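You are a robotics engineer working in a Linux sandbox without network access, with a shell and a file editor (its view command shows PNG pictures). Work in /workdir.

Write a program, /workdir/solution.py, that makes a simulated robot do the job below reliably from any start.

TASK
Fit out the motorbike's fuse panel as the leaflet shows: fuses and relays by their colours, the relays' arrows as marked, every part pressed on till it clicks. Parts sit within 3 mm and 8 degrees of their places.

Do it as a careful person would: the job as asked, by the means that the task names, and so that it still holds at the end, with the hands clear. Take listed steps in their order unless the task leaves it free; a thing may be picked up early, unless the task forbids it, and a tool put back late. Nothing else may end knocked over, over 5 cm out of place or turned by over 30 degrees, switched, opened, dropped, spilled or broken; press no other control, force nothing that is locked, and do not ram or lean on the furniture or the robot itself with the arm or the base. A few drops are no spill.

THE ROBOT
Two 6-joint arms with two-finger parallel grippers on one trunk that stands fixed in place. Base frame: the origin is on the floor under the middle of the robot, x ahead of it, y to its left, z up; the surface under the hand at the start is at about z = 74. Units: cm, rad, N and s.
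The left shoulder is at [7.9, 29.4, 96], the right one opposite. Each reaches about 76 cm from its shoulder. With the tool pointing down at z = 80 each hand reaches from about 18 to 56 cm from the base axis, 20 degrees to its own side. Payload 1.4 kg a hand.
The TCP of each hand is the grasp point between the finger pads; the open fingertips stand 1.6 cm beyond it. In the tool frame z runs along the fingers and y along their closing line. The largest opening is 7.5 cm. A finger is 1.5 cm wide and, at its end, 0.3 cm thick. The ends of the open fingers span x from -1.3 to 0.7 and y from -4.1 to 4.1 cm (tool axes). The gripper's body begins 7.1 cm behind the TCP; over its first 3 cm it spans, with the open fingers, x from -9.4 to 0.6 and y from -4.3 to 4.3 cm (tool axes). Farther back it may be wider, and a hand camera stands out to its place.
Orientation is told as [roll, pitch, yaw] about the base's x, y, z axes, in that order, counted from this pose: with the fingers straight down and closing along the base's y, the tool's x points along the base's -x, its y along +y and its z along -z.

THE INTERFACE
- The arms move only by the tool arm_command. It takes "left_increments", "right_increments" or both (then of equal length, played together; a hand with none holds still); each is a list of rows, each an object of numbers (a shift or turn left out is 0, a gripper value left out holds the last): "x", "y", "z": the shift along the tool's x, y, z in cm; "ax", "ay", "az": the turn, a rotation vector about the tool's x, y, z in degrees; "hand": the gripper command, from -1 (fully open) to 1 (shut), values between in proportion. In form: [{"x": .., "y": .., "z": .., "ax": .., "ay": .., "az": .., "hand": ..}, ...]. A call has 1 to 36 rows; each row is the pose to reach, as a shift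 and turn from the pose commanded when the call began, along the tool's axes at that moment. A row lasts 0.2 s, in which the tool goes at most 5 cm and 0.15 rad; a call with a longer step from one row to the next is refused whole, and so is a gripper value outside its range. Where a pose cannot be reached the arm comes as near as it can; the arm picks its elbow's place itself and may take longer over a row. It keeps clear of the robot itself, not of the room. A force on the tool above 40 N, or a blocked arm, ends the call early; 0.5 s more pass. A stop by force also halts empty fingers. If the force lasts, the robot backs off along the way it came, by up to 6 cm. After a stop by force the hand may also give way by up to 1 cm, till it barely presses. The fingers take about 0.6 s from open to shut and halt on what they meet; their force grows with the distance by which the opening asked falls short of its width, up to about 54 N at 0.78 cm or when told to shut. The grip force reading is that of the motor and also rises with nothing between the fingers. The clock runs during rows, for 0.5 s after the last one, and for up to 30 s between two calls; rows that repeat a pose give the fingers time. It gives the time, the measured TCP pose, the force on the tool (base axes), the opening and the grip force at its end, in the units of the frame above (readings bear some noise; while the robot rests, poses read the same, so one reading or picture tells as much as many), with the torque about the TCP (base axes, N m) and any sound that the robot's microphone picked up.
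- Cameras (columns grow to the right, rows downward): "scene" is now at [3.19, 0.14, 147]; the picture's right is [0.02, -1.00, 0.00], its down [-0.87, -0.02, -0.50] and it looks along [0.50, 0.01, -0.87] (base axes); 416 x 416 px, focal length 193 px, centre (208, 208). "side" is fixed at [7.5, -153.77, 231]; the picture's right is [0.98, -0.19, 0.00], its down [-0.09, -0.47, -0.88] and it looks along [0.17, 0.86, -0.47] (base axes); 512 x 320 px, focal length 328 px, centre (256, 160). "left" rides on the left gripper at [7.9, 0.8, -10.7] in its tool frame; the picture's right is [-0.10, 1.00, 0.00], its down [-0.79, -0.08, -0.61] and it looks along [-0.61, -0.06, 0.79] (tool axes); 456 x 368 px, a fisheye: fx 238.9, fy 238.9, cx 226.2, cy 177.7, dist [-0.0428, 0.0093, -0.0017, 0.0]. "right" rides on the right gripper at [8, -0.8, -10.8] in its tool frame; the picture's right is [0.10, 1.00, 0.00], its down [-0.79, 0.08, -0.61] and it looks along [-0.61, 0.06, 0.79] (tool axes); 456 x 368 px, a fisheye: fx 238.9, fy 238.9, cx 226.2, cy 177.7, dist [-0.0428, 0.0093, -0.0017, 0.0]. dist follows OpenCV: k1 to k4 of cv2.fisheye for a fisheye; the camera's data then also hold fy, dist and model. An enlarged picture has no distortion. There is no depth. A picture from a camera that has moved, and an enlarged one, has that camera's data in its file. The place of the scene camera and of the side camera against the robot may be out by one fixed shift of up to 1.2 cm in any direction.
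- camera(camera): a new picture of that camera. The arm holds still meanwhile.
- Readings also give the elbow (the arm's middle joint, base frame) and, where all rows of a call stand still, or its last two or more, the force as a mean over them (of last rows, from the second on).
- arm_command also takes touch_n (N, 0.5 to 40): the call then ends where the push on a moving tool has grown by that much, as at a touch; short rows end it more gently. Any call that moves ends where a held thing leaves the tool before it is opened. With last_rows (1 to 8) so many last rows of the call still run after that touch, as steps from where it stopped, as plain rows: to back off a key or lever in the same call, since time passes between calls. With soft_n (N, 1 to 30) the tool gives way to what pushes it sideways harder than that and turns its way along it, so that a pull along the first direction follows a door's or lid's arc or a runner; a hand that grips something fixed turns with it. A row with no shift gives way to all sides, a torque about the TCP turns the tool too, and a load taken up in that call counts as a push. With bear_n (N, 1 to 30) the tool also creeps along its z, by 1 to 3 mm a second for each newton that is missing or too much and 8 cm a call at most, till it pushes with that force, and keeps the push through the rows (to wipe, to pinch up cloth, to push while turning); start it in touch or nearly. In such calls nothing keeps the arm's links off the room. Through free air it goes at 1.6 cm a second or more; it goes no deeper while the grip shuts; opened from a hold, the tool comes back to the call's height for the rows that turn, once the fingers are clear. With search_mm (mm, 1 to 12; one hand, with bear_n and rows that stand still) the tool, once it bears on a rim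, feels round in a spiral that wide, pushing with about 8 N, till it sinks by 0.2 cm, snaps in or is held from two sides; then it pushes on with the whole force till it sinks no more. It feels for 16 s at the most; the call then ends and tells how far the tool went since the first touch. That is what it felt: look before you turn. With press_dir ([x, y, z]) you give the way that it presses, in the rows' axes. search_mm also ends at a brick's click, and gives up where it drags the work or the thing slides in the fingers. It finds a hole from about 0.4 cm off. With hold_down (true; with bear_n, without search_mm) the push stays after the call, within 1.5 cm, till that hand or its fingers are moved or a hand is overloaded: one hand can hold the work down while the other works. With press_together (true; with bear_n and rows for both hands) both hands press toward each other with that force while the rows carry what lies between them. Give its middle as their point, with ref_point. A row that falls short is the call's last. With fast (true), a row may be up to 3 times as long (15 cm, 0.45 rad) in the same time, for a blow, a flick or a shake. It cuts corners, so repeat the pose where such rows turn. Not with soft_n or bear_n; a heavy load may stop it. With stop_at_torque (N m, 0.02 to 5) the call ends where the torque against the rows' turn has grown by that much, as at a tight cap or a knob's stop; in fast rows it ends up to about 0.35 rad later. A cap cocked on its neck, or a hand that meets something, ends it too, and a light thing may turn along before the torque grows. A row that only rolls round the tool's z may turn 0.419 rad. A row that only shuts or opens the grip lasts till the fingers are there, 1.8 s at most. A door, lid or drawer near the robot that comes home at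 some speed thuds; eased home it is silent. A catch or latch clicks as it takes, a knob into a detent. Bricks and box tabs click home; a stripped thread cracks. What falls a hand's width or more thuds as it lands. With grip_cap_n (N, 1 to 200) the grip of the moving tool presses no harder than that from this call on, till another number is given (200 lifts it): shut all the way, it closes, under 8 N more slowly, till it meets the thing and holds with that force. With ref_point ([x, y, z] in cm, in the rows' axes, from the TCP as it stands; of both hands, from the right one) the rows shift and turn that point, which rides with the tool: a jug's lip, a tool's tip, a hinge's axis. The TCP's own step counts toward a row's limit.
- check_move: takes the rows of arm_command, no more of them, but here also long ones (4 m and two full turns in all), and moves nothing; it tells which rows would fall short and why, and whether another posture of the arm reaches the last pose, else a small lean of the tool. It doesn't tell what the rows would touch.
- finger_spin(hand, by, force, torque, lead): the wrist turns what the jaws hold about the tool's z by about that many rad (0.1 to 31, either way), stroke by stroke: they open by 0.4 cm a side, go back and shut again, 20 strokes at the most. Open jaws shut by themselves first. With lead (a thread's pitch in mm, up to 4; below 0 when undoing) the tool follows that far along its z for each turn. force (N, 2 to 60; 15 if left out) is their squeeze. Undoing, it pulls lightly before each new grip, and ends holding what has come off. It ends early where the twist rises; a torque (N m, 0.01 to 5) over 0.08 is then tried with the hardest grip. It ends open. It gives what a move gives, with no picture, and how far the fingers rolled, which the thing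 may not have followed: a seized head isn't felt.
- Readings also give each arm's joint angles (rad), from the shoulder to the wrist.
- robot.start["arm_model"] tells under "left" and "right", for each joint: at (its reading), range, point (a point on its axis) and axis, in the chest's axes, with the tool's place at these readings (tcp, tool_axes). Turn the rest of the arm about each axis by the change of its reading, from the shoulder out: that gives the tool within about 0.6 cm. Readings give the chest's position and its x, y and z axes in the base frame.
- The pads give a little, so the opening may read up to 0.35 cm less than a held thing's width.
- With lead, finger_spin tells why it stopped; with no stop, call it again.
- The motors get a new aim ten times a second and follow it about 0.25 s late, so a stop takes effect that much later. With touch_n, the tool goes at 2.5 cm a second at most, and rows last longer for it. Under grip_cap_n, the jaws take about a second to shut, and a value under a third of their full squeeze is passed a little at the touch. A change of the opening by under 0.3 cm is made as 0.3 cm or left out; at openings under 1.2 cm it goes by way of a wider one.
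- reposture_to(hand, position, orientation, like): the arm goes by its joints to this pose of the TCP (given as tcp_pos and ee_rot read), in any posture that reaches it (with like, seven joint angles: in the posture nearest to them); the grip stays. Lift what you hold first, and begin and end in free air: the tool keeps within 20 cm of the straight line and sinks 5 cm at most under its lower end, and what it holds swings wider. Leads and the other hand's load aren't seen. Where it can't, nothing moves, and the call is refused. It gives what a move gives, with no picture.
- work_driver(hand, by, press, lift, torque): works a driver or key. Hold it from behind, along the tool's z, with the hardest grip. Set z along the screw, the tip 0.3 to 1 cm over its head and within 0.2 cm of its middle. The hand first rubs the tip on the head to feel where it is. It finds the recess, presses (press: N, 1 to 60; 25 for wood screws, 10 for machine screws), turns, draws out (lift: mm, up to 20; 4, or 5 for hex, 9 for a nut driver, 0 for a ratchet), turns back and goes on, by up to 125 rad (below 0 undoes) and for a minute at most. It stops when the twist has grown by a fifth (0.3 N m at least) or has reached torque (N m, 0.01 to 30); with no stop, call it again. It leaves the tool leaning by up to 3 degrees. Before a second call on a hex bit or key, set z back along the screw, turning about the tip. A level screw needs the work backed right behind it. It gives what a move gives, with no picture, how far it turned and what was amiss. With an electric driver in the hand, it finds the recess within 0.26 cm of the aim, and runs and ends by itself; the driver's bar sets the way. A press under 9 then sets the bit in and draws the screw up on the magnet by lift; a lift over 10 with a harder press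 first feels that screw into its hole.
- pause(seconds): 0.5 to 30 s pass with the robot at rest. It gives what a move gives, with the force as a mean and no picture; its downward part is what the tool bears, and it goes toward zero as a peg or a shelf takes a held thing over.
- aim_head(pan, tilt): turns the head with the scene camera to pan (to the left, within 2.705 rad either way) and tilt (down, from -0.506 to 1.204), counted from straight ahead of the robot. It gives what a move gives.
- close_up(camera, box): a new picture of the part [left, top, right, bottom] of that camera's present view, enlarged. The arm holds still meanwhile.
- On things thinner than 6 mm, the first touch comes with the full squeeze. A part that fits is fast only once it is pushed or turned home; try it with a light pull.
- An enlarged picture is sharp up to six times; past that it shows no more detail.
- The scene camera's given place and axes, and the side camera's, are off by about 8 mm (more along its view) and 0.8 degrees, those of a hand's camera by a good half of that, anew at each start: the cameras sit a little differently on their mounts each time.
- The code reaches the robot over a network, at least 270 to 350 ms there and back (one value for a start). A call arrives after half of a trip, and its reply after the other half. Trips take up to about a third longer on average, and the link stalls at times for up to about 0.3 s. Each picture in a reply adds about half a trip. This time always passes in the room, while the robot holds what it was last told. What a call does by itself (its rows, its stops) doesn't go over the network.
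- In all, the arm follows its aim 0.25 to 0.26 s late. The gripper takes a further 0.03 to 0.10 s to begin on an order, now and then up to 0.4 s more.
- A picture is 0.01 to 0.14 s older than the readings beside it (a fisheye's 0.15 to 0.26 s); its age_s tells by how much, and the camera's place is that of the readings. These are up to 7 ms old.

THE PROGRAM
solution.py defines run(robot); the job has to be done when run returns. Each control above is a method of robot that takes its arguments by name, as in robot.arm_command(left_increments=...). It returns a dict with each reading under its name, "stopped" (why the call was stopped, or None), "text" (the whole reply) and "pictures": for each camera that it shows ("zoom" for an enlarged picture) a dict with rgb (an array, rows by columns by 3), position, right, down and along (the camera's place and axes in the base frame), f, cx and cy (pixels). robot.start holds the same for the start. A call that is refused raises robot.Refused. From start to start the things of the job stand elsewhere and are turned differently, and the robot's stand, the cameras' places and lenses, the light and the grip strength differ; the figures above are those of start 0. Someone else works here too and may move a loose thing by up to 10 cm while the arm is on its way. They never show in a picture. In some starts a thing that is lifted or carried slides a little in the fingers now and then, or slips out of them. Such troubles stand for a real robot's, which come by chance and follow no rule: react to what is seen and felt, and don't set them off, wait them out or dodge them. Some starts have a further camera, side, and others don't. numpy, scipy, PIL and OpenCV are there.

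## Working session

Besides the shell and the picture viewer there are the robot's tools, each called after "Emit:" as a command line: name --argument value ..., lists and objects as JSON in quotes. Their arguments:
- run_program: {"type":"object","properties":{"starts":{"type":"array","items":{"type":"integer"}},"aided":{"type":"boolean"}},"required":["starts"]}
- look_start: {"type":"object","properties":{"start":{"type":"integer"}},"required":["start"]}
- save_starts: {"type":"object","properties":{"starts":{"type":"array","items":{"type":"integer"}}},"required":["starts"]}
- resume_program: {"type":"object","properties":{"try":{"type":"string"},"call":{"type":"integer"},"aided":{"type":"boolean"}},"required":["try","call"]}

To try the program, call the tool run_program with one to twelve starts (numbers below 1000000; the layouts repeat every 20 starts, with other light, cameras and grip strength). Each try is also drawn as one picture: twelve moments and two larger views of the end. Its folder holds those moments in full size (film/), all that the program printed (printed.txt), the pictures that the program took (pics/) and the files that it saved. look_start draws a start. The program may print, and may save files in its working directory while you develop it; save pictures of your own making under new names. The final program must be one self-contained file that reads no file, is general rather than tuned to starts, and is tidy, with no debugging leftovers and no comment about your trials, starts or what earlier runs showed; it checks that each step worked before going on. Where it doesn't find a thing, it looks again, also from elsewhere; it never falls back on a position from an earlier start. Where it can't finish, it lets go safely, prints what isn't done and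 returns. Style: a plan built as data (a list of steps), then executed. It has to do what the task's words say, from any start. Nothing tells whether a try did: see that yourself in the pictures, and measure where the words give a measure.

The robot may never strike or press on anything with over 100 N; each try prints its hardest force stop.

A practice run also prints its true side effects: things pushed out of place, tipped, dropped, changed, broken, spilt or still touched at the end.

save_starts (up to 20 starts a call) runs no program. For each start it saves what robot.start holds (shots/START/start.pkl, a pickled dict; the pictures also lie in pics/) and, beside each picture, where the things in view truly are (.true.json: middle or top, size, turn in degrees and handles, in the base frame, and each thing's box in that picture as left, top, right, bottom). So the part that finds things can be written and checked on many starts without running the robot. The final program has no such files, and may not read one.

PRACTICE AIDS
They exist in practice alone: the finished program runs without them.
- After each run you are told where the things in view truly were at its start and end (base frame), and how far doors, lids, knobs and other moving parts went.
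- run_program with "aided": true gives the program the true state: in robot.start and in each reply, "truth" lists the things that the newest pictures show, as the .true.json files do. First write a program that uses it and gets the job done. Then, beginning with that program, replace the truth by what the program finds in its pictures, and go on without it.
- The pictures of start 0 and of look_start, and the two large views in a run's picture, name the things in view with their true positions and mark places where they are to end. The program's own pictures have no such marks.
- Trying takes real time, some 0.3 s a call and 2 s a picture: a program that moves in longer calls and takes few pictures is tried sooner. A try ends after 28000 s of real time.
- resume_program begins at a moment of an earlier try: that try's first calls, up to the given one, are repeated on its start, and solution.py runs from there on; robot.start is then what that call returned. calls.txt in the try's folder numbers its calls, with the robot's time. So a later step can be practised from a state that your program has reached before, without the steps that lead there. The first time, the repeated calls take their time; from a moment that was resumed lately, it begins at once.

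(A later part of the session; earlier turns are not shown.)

```bash
cd /workdir && cp src_050/c_vision.py src/c_vision.py && diff -r src src_050; cat src/e_arm.py
```

```text
diff -r src/d_models.py src_050/d_models.py
64c64
<                  + [box((x, 0, 2.4), (0.83, 3.0, 0.02), 'grey', weight=2) for x in (-1.265, 1.265)])
---
>                  + [box((x, 0, 2.4), (0.9, 3.0, 0.02), 'grey', weight=2) for x in (-1.2, 1.2)])
# ---------------------------------------------------------------- the arms

AXES = np.array([EZ, EY, EY, EY, -EX, EZ])
LINKS = np.array([(2, 0, 0), (0, 0, 26.4), (0, 0, 25.2243), (0, 0, 7.4), (0, 0, 0), (4.4, 0, 16.63)])
LIMITS = np.array([(-2, 2), (-1.54, 2.06), (0.15, 2.8), (-1.296, 1.776), (-1.536, 1.536), (-2.06, 2.06)])
MASSES = [(1, 1.2, (0, 0, 13)), (2, 1.0, (0, 0, 12.6)), (3, 0.45, (0, 0, 3.7)), (4, 0.4, (0, 0, 0)),
          (6, 0.6, (-4, 0, -9))]
LIMBS = [(1, Shape([box((0, 0, 13), (10, 10, 36), 'hidden')])), (2, Shape([box((-2, 0, 12), (12, 9, 32), 'hidden')])),
         (3, Shape([box((0, 0, 4), (8, 8, 14), 'hidden'), box((-6, 0, 7), (6.4, 6.6, 7.4), 'hidden')]))]
LIMB_BALLS = [(2, (-2, 0, z), 5.5) for z in (0, 6, 12, 18, 24)]
LIMB_BALLS += [(3, point, 4.2) for point in ((0, 0, 1), (0, 0, 6), (-6, 0, 7.3))]
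OPENING = 7.5
PLAY = 0.4  # cm by which each finger opens to let a part go or to pass over it
DOWN = pose(np.diag([-1, 1, -1]))


def frames(q):
    """The frames of the six joints and of the tool, in the shoulder's frame."""
    T, out = np.eye(4), []
    for i in range(6):
        out.append(T @ pose(rot(q[..., i, None] * AXES[i])))
        T = out[-1] @ shift(LINKS[i])
    return np.stack(out + [T], -3)


def joints(T):
    """The joint angles for a pose of the tool in the shoulder's frame. The elbow's is 0 beyond reach."""
    wrist = apply(T, -LINKS[5])
    swing = np.arctan2(wrist[..., 1], wrist[..., 0])
    R = rot(-swing[..., None] * EZ) @ T[..., :3, :3]
    pitch = np.arctan2(R[..., 0, 2], R[..., 2, 2]) % (2 * np.pi)
    x, y = (np.cos(pitch) * R[..., 0, k] - np.sin(pitch) * R[..., 2, k] for k in (0, 1))
    upper, lower, short = LINKS[1:4, 2]
    out, up = norm(wrist[..., :2], axis=-1) - LINKS[0, 0] - short * np.sin(pitch), wrist[..., 2] - short * np.cos(pitch)
    elbow = np.arccos(np.clip((out ** 2 + up ** 2 - upper ** 2 - lower ** 2) / (2 * upper * lower), -1, 1))
    lift = np.arctan2(out, up) - np.arctan2(lower * np.sin(elbow), upper + lower * np.cos(elbow))
    return np.stack([swing, lift, elbow, pitch - lift - elbow, np.arcsin(np.clip(R[..., 1, 2], -1, 1)),
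                     np.arctan2(-y, x)], -1)


def leeway(q):
    return np.minimum(q - LIMITS[:, 0], LIMITS[:, 1] - q).min(-1)


def torques(F, link, point, force):
    """What a force (N) at a point on one of the frames does to each joint (N m)."""
    axes = (F[..., :6, :3, :3] @ AXES[..., None])[..., 0]
    lever = apply(F[..., link, :, :], point)[..., None, :] - F[..., :6, :3, 3]
    return (np.cross(lever, force) * axes).sum(-1) * (np.arange(6) <= link) / 100


def loads(q):
    F = frames(q)
    return sum(torques(F, link, point, -9.8 * mass * EZ) for link, mass, point in MASSES)


def aimed(yaw=0, lean=0, toward=0):
    """Fingers down and turned by yaw, then leaning so that they point toward a compass direction (degrees)."""
    yaw, lean, toward = np.broadcast_arrays(yaw, lean, toward)
    return turn(EZ, toward) @ turn(-EY, lean) @ turn(EZ, yaw - toward) @ DOWN


def camera_pose(picture):
    axes = np.array([picture[k] for k in ('right', 'down', 'along')]).T
    return pose(Rotation.from_matrix(axes).as_matrix(), picture['position'])


class Link:
    """The robot's controls, its newest readings and the sounds that it has heard."""

    def __init__(self, robot):
        self.robot, self.readings, self.heard = robot, robot.start, ''
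        self.sizes = {name: np.array(p['rgb'].shape[1::-1]) for name, p in robot.start['pictures'].items()}

    def call(self, control, **arguments):
        try:
            reply = getattr(self.robot, control)(**arguments)
        except self.robot.Refused as refusal:
            raise Trouble(f'{control} was refused: {refusal}') from None
        if 'left_tcp_pos' in reply:
            self.readings = reply
        self.heard += ''.join(line for line in reply['text'].splitlines() if line.startswith('heard'))
        return reply

    @property
    def clicks(self):
        return self.heard.count('snap') + self.heard.count('click')

    @property
    def pops(self):
        return self.heard.count('pop')

    def close_up(self, camera, centre, half):
        size = self.sizes[camera]
        half = min(half, size.min() / 2)
        centre = np.clip(centre, half, size - half)
        corners = [int(round(v)) for v in (*(centre - half), *(centre + half))]
        return self.call('close_up', camera=camera, box=corners)['pictures']['zoom']


class Arm:
    """An arm whose readings are turned into true poses by errors that it learns from its sightings of the panel.

    The errors are a shift and turn of the shoulder, an offset and a sag for each joint, and a shift and turn of
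    the tool. The tool's frame is that of the fingers as its camera sees them.
    """

    DOUBT = np.r_[[2.0] * 3, [0.06] * 3, [0.025] * 6, [0.008] * 6, [0.6] * 3, [0.02] * 3]

    def __init__(self, link, name):
        self.link, self.name, self.side = link, name, 1 if name == 'left' else -1
        self.shoulder = shift(np.add(link.readings['chest position'], (6, 30 * self.side, 0)))
        self.lens = link.readings['pictures'][name]
        self.mount = self.eye = inv(self.shoulder @ self.read) @ camera_pose(self.lens)
        self.base, self.errors, self.sightings = self.shoulder, np.zeros(24), []
        self.gains, self.held, self.command, self.trail = 1.0, None, self.read, []

    def reading(self, what):
        return self.link.readings[f'{self.name}_{what}']

    @property
    def read(self):
        R = Rotation.from_euler('xyz', self.reading('ee_rot')).as_matrix()
        return inv(self.shoulder) @ pose(R, self.reading('tcp_pos')) @ DOWN

    @property
    def q(self):
        return joints(self.read)

    @property
    def width(self):
        return self.reading('gripper_width')

    @property
    def force(self):
        return self.base[:3, :3] @ self.reading('contact_force')

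    @property
    def pose(self):
        return self.frames(self.q)[6]

    def frames(self, q, errors=None):
        e = self.errors if errors is None else errors
        F = self.base @ twist(e[:6]) @ frames(q + e[6:12] + e[12:18] * loads(q))
        F[..., 6, :, :] = F[..., 6, :, :] @ twist(e[18:])
        return F

    def reach(self, T):
        """The readings of the joints at true poses of the tool, and how far they keep from their limits."""
        e = self.errors
        true = joints(inv(self.base @ twist(e[:6])) @ T @ inv(twist(e[18:])))
        q = true - e[6:12] - e[12:18] * loads(true)
        return q, np.minimum(leeway(q), true[..., 2] - LIMITS[2, 0])

    def learn(self, view, fit):
        """Take in a fit of the panel and work out the errors anew."""
        seen = inv(view.camera) @ fit.T
        cov = inv(fit.info) + spread(0.05, 0.15, inv(seen) @ inv(self.eye))
        self.sightings.append((self.q, self.eye @ seen, np.linalg.cholesky(inv(cov)).T))
        q, seen, weight = (np.array(column) for column in zip(*self.sightings))

        def misfit(e):
            off = untwist(self.frames(q, e)[:, 6] @ seen)
            return np.r_[(weight @ off[..., None]).ravel(), e / self.DOUBT]

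        self.errors = least_squares(misfit, self.errors, x_scale=self.DOUBT, loss='soft_l1', f_scale=3, max_nfev=12).x

    def things(self, q=None):
        """The arm's solids, as they may hide other things or stand in their way."""
        F = self.frames(self.q if q is None else q)
        return [(fingers_shape(self.width), F[6]), (WRIST, F[6])] + [(shape, F[k]) for k, shape in LIMBS]

    def room(self, q, things, balls=None):
        """The gap between the arm and the things; the gripper counts as it is now unless its balls are given."""
        if balls is None:
            load = apply(self.held.belief.T, self.held.corners) if self.held else np.zeros((0, 3))
            balls = np.vstack([hand_balls(self.width), level(load, 0)])
        F = self.frames(q)
        limbs = np.stack([apply(F[..., k, :, :], point) for k, point, _ in LIMB_BALLS], -2)
        points = np.concatenate([apply(F[..., 6, :, :], balls[:, :3]), limbs], -2)
        return clearance(points, np.r_[balls[:, 3], [r for *_, r in LIMB_BALLS]], things)

    def play(self, steps):
        """Send steps, each a pose in the frame of the tool as commanded."""
        values = untwist(np.array(steps)) * np.repeat([1, 180 / np.pi], 3)
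        rows = [dict(zip(('x', 'y', 'z', 'ax', 'ay', 'az'), row)) for row in values.tolist()]
        self.command = self.command @ steps[-1]
        stopped = self.link.call('arm_command', **{self.name + '_increments': rows})['stopped']
        if stopped:
            self.command = self.read
            raise Trouble(f'the {self.name} arm was stopped: {stopped}')

    def follow(self, path, pace=3.5):
        """Go through a list of joint angles, starting and ending gently."""
        self.trail = path[-2::-1] + self.trail[:8]
        fine = np.vstack([np.linspace(a, b, 30) for a, b in zip(path, path[1:])])
        T = frames(fine)[:, 6]
        d = untwist(inv(T[:-1]) @ T[1:])
        rows = np.r_[0, np.cumsum(np.maximum(norm(d[:, :3], axis=1) / pace, norm(d[:, 3:], axis=1) / 0.125) + 1e-9)]
        speed = np.minimum(np.minimum(np.arange(1, int(rows[-1]) + 5), np.arange(int(rows[-1]) + 4, 0, -1)) / 3, 1)
        at = np.r_[0, np.cumsum(speed)] / speed.sum() * rows[-1]
        T = frames(np.array([np.interp(at, rows, column) for column in fine.T]).T)[:, 6]
        for i in range(0, len(T) - 1, 36):
            self.play(inv(T[i]) @ T[i + 1:i + 37])

    def route(self, q, things):
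        """A list of joint angles that leads to q clear of the things, if need be back the way that the arm came."""
        ends = np.array([self.q, q])
        need = min(2.0, *(self.room(ends, things) - 0.15)) - 0.05
        lifted, margin = self.reach(shift(7 * EZ) @ self.frames(ends)[:, 6])
        a, b = np.where(margin[:, None] > 0, lifted, ends - (0, 0.15, 0, 0, 0, 0))
        noise = np.random.default_rng(0).normal(size=(80, 6)) * np.linspace(0.1, 0.7, 80)[:, None]
        middles = [m for m in (a + b) / 2 + noise - (0, 0.15, 0, 0, 0, 0) if leeway(m) > 0.05]
        vias = [[], [a], [b], [a, b]] + [via for m in middles for via in ([m], [a, m, b])]
        vias += [self.trail[:k + 1] + more for k in range(len(self.trail)) for more in ([], [b])]
        tried = []
        for via in vias:
            path = [ends[0], *via, q]
            fine = np.vstack([np.linspace(s, t, 3 + int(np.abs(s - t).max() / 0.04)) for s, t in zip(path, path[1:])])
            tried.append((self.room(fine, things).min(), path))
            if tried[-1][0] > need:
                break
        room, path = max(tried, key=lambda trial: trial[0])
        if room < min(need, 0.7):
            raise Trouble(f'the {self.name} arm finds no clear way')
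        return path

    def step(self, T, pace=1.5):
        """Move the command straight by a step in the tool's frame."""
        x = untwist(T)
        n = min(int(max(norm(x[:3]) / pace, norm(x[3:]) / 0.08)) + 1, 35)
        self.play(twist(x * np.minimum(np.arange(1, n + 2) / n, 1)[:, None]))

    def slide(self, T, pace=1.5):
        """Move the tool straight to a true pose."""
        self.step(inv(frames(self.reach(self.pose)[0])[6]) @ frames(self.reach(T)[0])[6], pace)

    def withdraw(self, T):
        """Move the tool straight away to a true pose and check that it has come most of the way."""
        way = norm((T - self.pose)[:3, 3])
        self.slide(T, 0.8)
        if norm((T - self.pose)[:3, 3]) > 0.5 * way:
            raise Trouble(f'the {self.name} hand does not get away')

    def settle(self, T, within=0.08, about=(0, 0, 0), tries=5):
        """Correct the tool's pose until a point of the tool is where it should be."""
        for _ in range(tries):
            off = norm(apply(self.pose, about) - apply(T, about))
            if off < within and degrees_between(self.pose, T) < 0.5 + 4 * within:
                break
            self.slide(self.pose @ twist((1 if off > 0.3 else 0.7) * untwist(inv(self.pose) @ T)))

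    def grip(self, width):
        row = {'hand': float(np.clip(1 - 2 * width / OPENING, -1, 1))}
        self.link.call('arm_command', **{self.name + '_increments': [row]})

    def ease(self, width=None):
        """Open the fingers a little beyond a width, or beyond what they hold."""
        self.grip(max((width or self.width) + 2 * PLAY, 1.3))

    def view(self, X, half, things=()):
        """A close-up of what lies within half (cm) of a point."""
        x = apply(inv(self.pose @ self.eye), X)
        angle = np.arctan2(norm(x[:2]), x[2])
        radius = self.lens['f'] * angle * np.polyval([*self.lens['dist'][::-1], 1], angle ** 2)
        centre = np.array([self.lens['cx'], self.lens['cy']]) + radius * unit(x[:2])
        picture = self.link.close_up(self.name, centre, max(self.lens['f'] * np.arctan(half / norm(x)), 30))
        view = View(picture, self.pose @ self.eye, self.gains)
        view.screens = self.things()[:2] + list(things)
        return view

    def standpoints(self, X, distance, turns, above=0.3):
        """Poses of the tool, turned as given, from which its camera sees a point above the fingers."""
        sight = apply(self.eye, distance * unit((0, -above, 1)))
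        return shift(X) @ turns @ shift(-sight)
```

```bash
cd /workdir && cat src/j_skills.py
```

```text
# ---------------------------------------------------------------- picking, passing on and pressing home

GIVE = 0.02  # cm by which an arm bends under each newton without its readings showing it
HARDEST = 36
TRIES = 10


class Fitter(Planner):
    """Does the work, and checks each step by eye, ear or feel."""

    pops = 0

    @staticmethod
    def track(view, part, hand, radius, least):
        """Fit a held part in a view, given a belief about the hand's pose, and correct how it is held.

        The part may have slid a little between the pads. Gives its pose, or None if it scores less than the least.
        """
        placed, pads = hand.moved(right=part.belief.T), inv(part.belief.T) @ shift(0.5 * EZ)

        def trial(cm, degrees, start=None):
            doubt = part.belief.cov + spread((cm, cm / 15, cm), (0.4, degrees, 0.4), pads)
            return *placed.moved(more=doubt).after(view, part.shape, radius, start=start), doubt

        belief, fit, doubt = trial(0.1, 2)
        if fit.score < 0.5:
            turned = placed.T @ pads @ turn(EY, np.arange(-60, 61, 5)) @ inv(pads)
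            trials = [trial(0.5, 20, T) for _, T in candidates(view, part.shape, turned, 1.0, 6, 80)]
            near = [other for other in trials if norm((other[1].T @ pads - placed.T @ pads)[:3, 3]) < 2]
            best = max(near, key=lambda other: other[1].evidence, default=(belief, fit, doubt))
            log('  slid?', fit.score, best[1].score, int(fit.length), int(best[1].length))  # dbg
            if best[1].score > fit.score + 0.06:
                belief, fit, doubt = best
        log('track', part.name, fit.score, int(fit.length), deg(inv(placed.T) @ belief.T)); show('track', view, (part.shape, fit.T))  # dbg
        if fit.score < least:
            return None
        share = doubt @ inv(doubt + placed.cov)
        part.belief = Belief(part.belief.T @ twist(share @ untwist(inv(placed.T) @ belief.T)),
                             doubt - share @ (doubt + placed.cov - belief.cov) @ share.T)
        return belief.T

    def inspect(self, part):
        """Measure with a hand's own camera how it holds a part."""
        arm = part.hand
        if not part.gripped:
            raise Trouble(f'the {part.name} has slipped out')
        view = arm.view(part.middle, part.shape.span + 1.0).seen_from(arm.pose)
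        if self.track(view, part, Belief(np.eye(4), np.zeros((6, 6))), 0.4, 0.3) is None:
            raise Trouble(f'the {part.name} is not made out in the {arm.name} hand')
        if part.round:
            spun = [part.belief.moved(right=T, more=spread(0.02, (0.2, 0.2, 8))).after(view, part.shape, 0.1)
                    for T in turn(EZ, np.arange(0, 161, 20))]
            belief, fit = max(spun, key=lambda trial: trial[1].score)
            log('  spun?', spun[0][1].score, fit.score, deg(inv(part.belief.T) @ belief.T)[5])  # dbg
            part.belief = belief if fit.score > spun[0][1].score + 0.025 else part.belief
        part.read_arrow(view)

    @staticmethod
    def take(arm, part, T, width):
        """Check that the fingers have shut on a part that was at the pose T, and note it as square between them."""
        log('shut', arm.name, arm.width, width, np.array(arm.reading('contact_force')))  # dbg
        if not (0.5 * width if part.thin else width - 0.4) < arm.width < width + 0.25:
            raise Trouble(f'the {arm.name} hand missed the {part.name}')
        held, middle = inv(arm.pose) @ T, part.shape.middle.copy()
        across = np.eye(3)[np.abs(held[1, :3]).argmax()] * np.sign(held[1, :3])
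        if across[2]:
            middle[2] = part.shape.high[2] - arm.width / 2 - 0.04
        elif part.round:
            across = unit(held[1, :3] * (1, 1, 0))
        square = pose(Rotation.align_vectors([EY], [held[:3, :3] @ across])[0].as_matrix())
        middle = apply(held, middle)
        held = shift(middle * (1, 0, 1)) @ square @ shift(-middle) @ held
        part.belief = Belief(held, spread((0.12, 0.03, 0.12), (1.0, 3, 1.0), inv(held) @ shift(0.5 * EZ)))
        if part.hand:
            part.hand.held = None
        part.hand, part.width, part.clicked, arm.held = arm, arm.width, False, part

    @staticmethod
    def release(part):
        arm = part.hand
        part.belief = Belief(part.seat if part.seated else part.pose, spread(0.3, 3))
        part.hand, part.handlings, arm.held = None, 0, None
        arm.ease()
        arm.withdraw(shift(5 * EZ) @ arm.pose)

    def pick(self, part, hold):
        """Pick a part up from where it lies; for a flat one the fingertips go down till they touch what it lies on."""
        arm, G, width, _ = hold
        self.park(self.other(arm))
        start, opening = part.pose, part.opening(G)
        room = arm.room(arm.reach(start @ G)[0], self.things(but=part)[1:], hand_balls(opening))
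        arm.grip(max(opening + 2 * np.clip(room / 2, 0.15, 0.7), 1.3))
        self.go(arm, start @ G @ part.before(G, 2.5))
        arm.settle(start @ G @ part.before(G, 2.5), 0.3)
        self.look(arm, part, 0.7)
        part.attempts.append(start @ G)
        arm.settle(self.aim(part, start, G) @ part.before(G, 0.6))
        self.look(arm, part, 0.3)
        T = self.aim(part, start, G)
        arm.settle(T @ part.before(G, 0.3))
        touch = max(arm.force[2], 0) + 5
        arm.slide(T, 0.7)
        flat = part.thin and apply(T, TIP * EZ)[2] < part.bottom + 0.55
        for deeper in (0, 0.15, 0.3, 0.45, 0.6) if flat else (0, 0):
            if arm.force[2] < touch:
                arm.settle(shift(-deeper * EZ) @ T, 0.06, tries=1)
        log('settled', deg(inv(T) @ arm.pose), np.array(arm.reading('contact_force')))  # dbg
        arm.grip(0)
        self.take(arm, part, part.pose, width)
        arm.withdraw(shift(4 * EZ) @ arm.pose)
        self.inspect(part)
        part.handlings, part.attempts = 0, []

    @staticmethod
    def aim(part, planned, G):
        """The tool's pose for a grasp that was planned when the part was believed at another pose."""
        turns = turn(EZ, np.arange(4) * 90) if part.arrow is not None else np.eye(4)[None]
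        poses = part.pose @ turns
        return poses[np.argmin(degrees_between(planned, poses))] @ G

    def pass_on(self, part, hold):
        """Hand a part to the other hand, which takes it by the given hold.

        Its camera tells distance least well, so after shutting on nothing it tries further along the line of sight.
        """
        taker, H, width, _ = hold
        giver, place = part.hand, self.meeting(part, part.hold, hold)
        self.park(taker)
        self.go(giver, place @ part.hold.grasp)
        self.inspect(part)
        taker.ease(width)
        self.go(taker, self.aim(part, place, H) @ part.before(H, 3.5))
        other = Belief(giver.pose, spread(0.4, 1.2))
        for gap, radius in ((1.8, 0.8), (0.5, 0.3), (0.3, 0.2)):
            other = self.sight_hands(part, taker, other, radius)
            G = inv(part.pose) @ self.aim(part, place, H)
            if not np.isfinite(apart(part.hold, [G], [width], 0.03)):
                raise Trouble(f'the {part.name} has slid in the {giver.name} hand')
            T = other.T @ part.belief.T @ G
            taker.settle(T @ part.before(H, gap), 0.25 * gap)
        for further in shift(np.outer((0, 0.3, 0.6), unit(apply(T, TIP * EZ) - (T @ taker.eye)[:3, 3]))):
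            taker.slide(further @ T, 0.5)
            taker.settle(further @ T, 0.06, tries=2)
            log('settled', deg(inv(further @ T) @ taker.pose), np.array(taker.reading('contact_force')))  # dbg
            before = giver.pose
            taker.grip(0)
            if taker.width > 0.2:
                break
            taker.ease(width)
        self.take(taker, part, further @ other.T @ inv(before) @ part.pose, width)
        part.handlings += 1
        giver.ease()
        giver.withdraw(giver.pose @ shift(-6 * EZ))
        self.inspect(part)
        self.park(giver)

    def sight_hands(self, part, taker, other, radius):
        """Refine, by the cameras of both hands, the belief of where the giving one is for the taking one."""
        giver, fingers = part.hand, fingers_shape(taker.width)
        tips = other.moved(more=spread(0.03, 0.1)).inverse().moved(right=taker.pose)
        view = giver.view(apply(giver.pose @ tips.T, (-0.7, 0, -0.5)), 3.5 + radius, [(part.shape, part.pose)])
        view = view.seen_from(giver.pose)
        after, fit = tips.after(view, fingers, radius)
        log('tips', fit.score, int(fit.length), deg(inv(tips.T) @ after.T)); show('tips', view, (fingers, fit.T))  # dbg
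        found = fit.score > 0.45 and fit.length > 200
        other = (after if found else tips).moved(right=inv(taker.pose)).inverse()
        view = taker.view(apply(other.T @ part.belief.T, part.shape.middle), part.shape.span + radius + 0.6,
                          [(fingers_shape(giver.width), other.T)])
        seen = self.track(view, part, other, radius, 0.35 if found else 0.25)
        if seen is None and not found:
            raise Trouble(f'the hands do not see each other to pass the {part.name}')
        return other if seen is None else Belief(seen @ inv(part.belief.T), other.cov)

    def lay_down(self, part):
        """Put a held part on a free stretch of the table, stopping early if it touches down."""
        arm, T = part.hand, self.resting(part)
        self.park(self.other(arm))
        self.go(arm, shift(4 * EZ) @ T)
        touch = max(arm.force[2], 0) + 12
        for height in (1.2, 0.6, 0):
            if arm.force[2] < touch:
                arm.slide(shift(height * EZ) @ T, 0.7)
        part.layings += 1
        self.release(part)

    def socket(self, arm, part, least=0.35):
        """A view of a part's socket, told against the panel that it shows, and where the panel seems to the arm."""
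        X = part.seat[:3, 3]
        seated = [(p.shape, p.pose) for p in self.parts.values() if p.seated and p is not part]
        view = arm.view(X, 4.5 + part.shape.span, seated + self.other(arm).things() + [(part.shape, part.pose)])
        fit = best_fit(view, PANEL, np.eye(4), spread(0.3, 1, shift(X)), 0.5, spacing=9)
        if fit.score < 0.6:
            wider = best_fit(view, PANEL, np.eye(4), spread(0.5, 1.2, shift(X)), 1.2, spacing=9)
            fit = wider if wider.score > fit.score + 0.05 else fit
        log('socket', arm.name, fit.score, int(fit.length), apply(fit.T, X) - X, deg(fit.T)[3:]); show('socket', view, (PANEL, fit.T))  # dbg
        if fit.score < least:
            raise Trouble(f'the {arm.name} camera does not make out the socket')
        view = view.seen_from(fit.T)
        return view.but(screens=view.screens[:2] + seated + [(PANEL, np.eye(4))]), fit.T

    def gauge(self, part, helper):
        """Where a held part is against the panel, and whether a helping hand's camera has seen that from the side."""
        arm, seen = part.hand, None
        view, panel = self.socket(arm, part)
        self.track(view.seen_from(inv(panel) @ arm.pose), part, Belief(np.eye(4), np.zeros((6, 6))), 0.3, 0.4)
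        tool = Belief(inv(panel) @ arm.pose, spread((0.07, 0.03, 0.1), 0.4))
        if helper:
            with contextlib.suppress(Trouble):
                view = self.socket(helper, part, 0.5)[0]
                view.screens.append((fingers_shape(arm.width), tool.T))
                seen = self.track(view, part, tool, 0.3 + 0.15 * part.shape.span, 0.42)
        log('gauge', (tool.T @ part.belief.T if seen is None else seen)[:3, 3] - part.seat[:3, 3], seen is not None)  # dbg
        return (tool.T @ part.belief.T, False) if seen is None else (seen, True)

    def watch(self, part, swing):
        """Bring the free hand to where it sees a held part from so many degrees off the closing line, if it can."""
        arm = part.hand
        across = np.outer((1, -1), apply(turn(EZ, swing), unit(arm.pose[:3, 1] * (1, 1, 0)))) + 0.55 * EZ
        with contextlib.suppress(Trouble):
            return self.stand(part.seat[:3, 3] + part.entry * EZ, [self.other(arm)], across, (22, 28, 35), part, arm)

    def line_up(self, part, seat):
        """Bring a held part to just over its socket, and give the tool's pose at which it will be home."""
        arm, sightings = part.hand, 0
        swings = [] if part.clear and not part.presses else [-35, 35, 0]
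        helper = self.watch(part, swings.pop()) if swings else None
        for rounds in range(1, 6):
            T, seen = self.gauge(part, helper)
            if not np.isfinite(self.placing_as_held(part)[0]):
                raise Trouble(f'the {part.name} has slid in the {arm.name} hand')
            home, off = seat @ inv(T) @ arm.pose, norm((T - seat)[:2, 3])
            sightings += seen
            last = rounds == 5 or rounds > 1 and off < 0.25 and (sightings > 1 or not seen and not swings)
            gap, within = (0.2, 0.07) if last else (0.4, 0.1)
            arm.settle(shift((part.entry + gap) * EZ) @ home, within, part.belief.T[:3, 3])
            if last:
                return home
            if not seen and swings:
                helper = self.watch(part, swings.pop()) or helper

    def press(self, arm, home, rim):
        """Push the tool down toward a pose till there is a click, giving way to the side once in touch, and ease off.

        The push also ends at the hardest force, or at a lesser one while the tool is still higher than the rim.
        Tells whether there was a click.
        """
        lag, clicks, pops = inv(arm.read) @ arm.command, self.link.clicks, self.link.pops
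        for _ in range(30):
            T, force = arm.pose, arm.force
            left = T[2, 3] - home[2, 3] + GIVE * max(force[2], 0)
            log('  press', deg(T @ inv(home))[3:], (T - home)[:3, 3], left, force, arm.width)  # dbg
            if self.link.clicks > clicks or force[2] > (13 if left > rim else HARDEST) or left < -1.8:
                break
            aside = 0.6 * (home - T)[:2, 3] if force[2] < 5 else 0.04 * force[:2]
            down = 0.45 if 5 < force[2] < 28 and left < rim else 0.22
            try:
                arm.slide(pose(rot(0.5 * untwist(home @ inv(T))[3:]) @ T[:3, :3], T[:3, 3] + (*aside, -down)))
            except Trouble:
                lag = inv(arm.read) @ shift(0.25 * EZ) @ arm.read
                break
        for _ in range(2):
            arm.step(inv(arm.command) @ shift(GIVE * max(arm.force[2], 0) * EZ) @ arm.read @ lag, 0.5)
        log('  eased', deg(inv(home) @ arm.pose), arm.force, 'snap' * (self.link.clicks > clicks))  # dbg
        return self.link.clicks > clicks and self.link.pops == pops

    def insert(self, part):
        """Bring a held part over its socket and press it in."""
        arm, seat = part.hand, part.seat @ self.placing_as_held(part)[1]
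        self.park(self.other(arm))
        self.go(arm, shift((part.entry + 4) * EZ) @ seat @ part.hold.grasp)
        arm.slide(shift((part.entry + 1.6) * EZ) @ seat @ part.hold.grasp)
        before = part.belief.T
        self.inspect(part)
        if degrees_between(before, part.belief.T) > 10 or not part.arrow_known:
            raise Trouble(f'the {part.name} is not held as it should be')
        home = self.line_up(part, seat)
        self.park(self.other(arm))
        checkpoint(self, 'hover ' + part.name)  # dbg
        part.seated = part.clicked = self.press(arm, home, part.entry + 0.2)
        part.presses += 1
        sunk = part.entry + home[2, 3] - arm.pose[2, 3]
        if not part.clicked and (sunk < -0.3 or part.presses % 2 and (part.thin or sunk < 0.5)):
            arm.withdraw(shift(2.0 * EZ) @ arm.pose)
            raise Trouble(f'the {part.name} did not find its socket')
        self.release(part)
        self.check(arm, part)

    def check(self, arm, part, highest=np.inf):
        """See whether a part stands in its socket. It is seated if it has also clicked and is not too high."""
        arm.grip(6)
        view, doubt = self.socket(arm, part)[0], spread((0.08, 0.08, 0.6), 3)
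        fit = max((Fit(view, part.shape, part.seat, doubt, 7, shift(z * EZ) @ part.seat, 4)
                   for z in np.arange(0, part.entry + 0.3, 0.2)), key=lambda fit: fit.score)
        off = untwist(inv(part.seat) @ fit.T)
        log('check', part.name, fit.score, int(fit.length), deg(inv(part.seat) @ fit.T), part.clicked); show('check', view, (part.shape, fit.T))  # dbg
        there = fit.length < 60 or fit.score > 0.25 and norm(off[:2]) < 0.35 and norm(off[3:]) < 0.2
        part.seated = part.clicked and there and off[2] < highest
        part.entered = there and not part.seated
        part.belief = Belief(part.seat if part.seated else fit.T, spread(0.1, 1))

    def press_home(self, part):
        """Press on a part that stands in its socket, with shut fingertips."""
        turns = aimed(*(self.rng.uniform(lo, hi, 400) for lo, hi in ((-180, 180), (0, 30), (-180, 180))))
        poses = part.seat @ shift(part.shape.high[2] * EZ) @ turns @ shift(-np.array([FINGER[0, 1:3].mean(), 0, TIP]))
        costs = np.array([self.stance(arm, poses, np.zeros(400), self.things(but=part), shift(4 * EZ) @ poses, 0.2, 0)
                          + 15 * (1 + poses[:, 2, 2]) + 2 * np.abs(poses[:, 1, 1]) for arm in self.arms])
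        a, k = np.unravel_index(costs.argmin(), costs.shape)
        arm, part.entered = self.arms[a], False
        self.park(self.other(arm))
        arm.grip(0)
        self.go(arm, shift((part.entry + 3) * EZ) @ poses[k])
        home = self.socket(arm, part)[1] @ poses[k]
        arm.settle(shift((part.entry + 0.4) * EZ) @ home, 0.05, TIP * EZ)
        part.seated = part.clicked = self.press(arm, home, part.entry + 1) or part.clicked
        arm.withdraw(shift(5 * EZ) @ arm.pose)
        self.check(arm, part)
        part.entered = False

    def advance(self, part):
        """Take a part one step nearer to its seat."""
        if part.entered:
            return self.press_home(part)
        if not part.hand:
            self.locate(part)
            self.examine(part)
        holds = self.holds(part)
        if not holds and part.hand:
            self.lay_down(part)
        elif not holds:
            raise Trouble(f'the {part.name} cannot be grasped as it lies')
        elif not part.hand:
            self.pick(part, holds[0])
        elif len(holds) > 1:
            self.pass_on(part, holds[1])
        else:
            self.insert(part)

    def recover(self):
        """After a trouble, note what has been dropped, get the hands out of tight places and look at what they hold.

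        A part that is not made out in its hand is laid down, to be picked up afresh.
        """
        for arm in sorted(self.arms, key=lambda arm: arm.held is not None):
            if arm.held and not arm.held.gripped:
                arm.held.hand = arm.held.belief = arm.held = None
            if arm.room(arm.q, self.things(arm)) < 2:
                if not arm.held:
                    arm.ease()
                arm.slide(shift(3 * EZ) @ arm.pose if arm.held else arm.pose @ shift(-5 * EZ), 0.8)
            if arm.held:
                try:
                    self.inspect(arm.held)
                except Trouble:
                    self.lay_down(arm.held)

    def fit(self, name):
        """Get a part into its seat, trying again after troubles, and then put back whatever has popped out."""
        part, trouble, troubles = self.parts[name], None, 0
        for _ in range(40):
            try:
                if trouble:
                    self.recover()
                trouble = None
                if part.seated:
                    break
                self.advance(part)
            except TROUBLES as error:
                log('TROUBLE', error, '' if isinstance(error, Trouble) else 'CRASH ' + __import__('traceback').format_exc())  # dbg
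                trouble, troubles, part.handlings = error, troubles + 1, part.handlings + 1
                if troubles > TRIES:
                    raise
        else:
            raise Trouble(f'the {name} does not click')
        log('SEATED', name); checkpoint(self, name)  # dbg
        if self.link.pops > self.pops:
            self.review()

    def review(self):
        """Look at every seated part, and fit those again that have come loose."""
        self.pops = self.link.pops
        fitted = [part for part in self.parts.values() if part.seated]
        for part in fitted:
            with contextlib.suppress(Trouble):
                self.check(self.stand(part.middle, self.arms, EZ - 0.8 * EX, but=part), part, 0.3)
        for part in fitted:
            if not part.seated:
                self.fit(part.name)

    def ready(self, side):
        self.calibrate(self.arms[side == 'right'])

    def let_go(self):
        """Lay down what is still held and take the hands away."""
        self.recover()
        for arm in self.arms:
            if arm.held:
                self.lay_down(arm.held)
        self.park(*self.arms)
```

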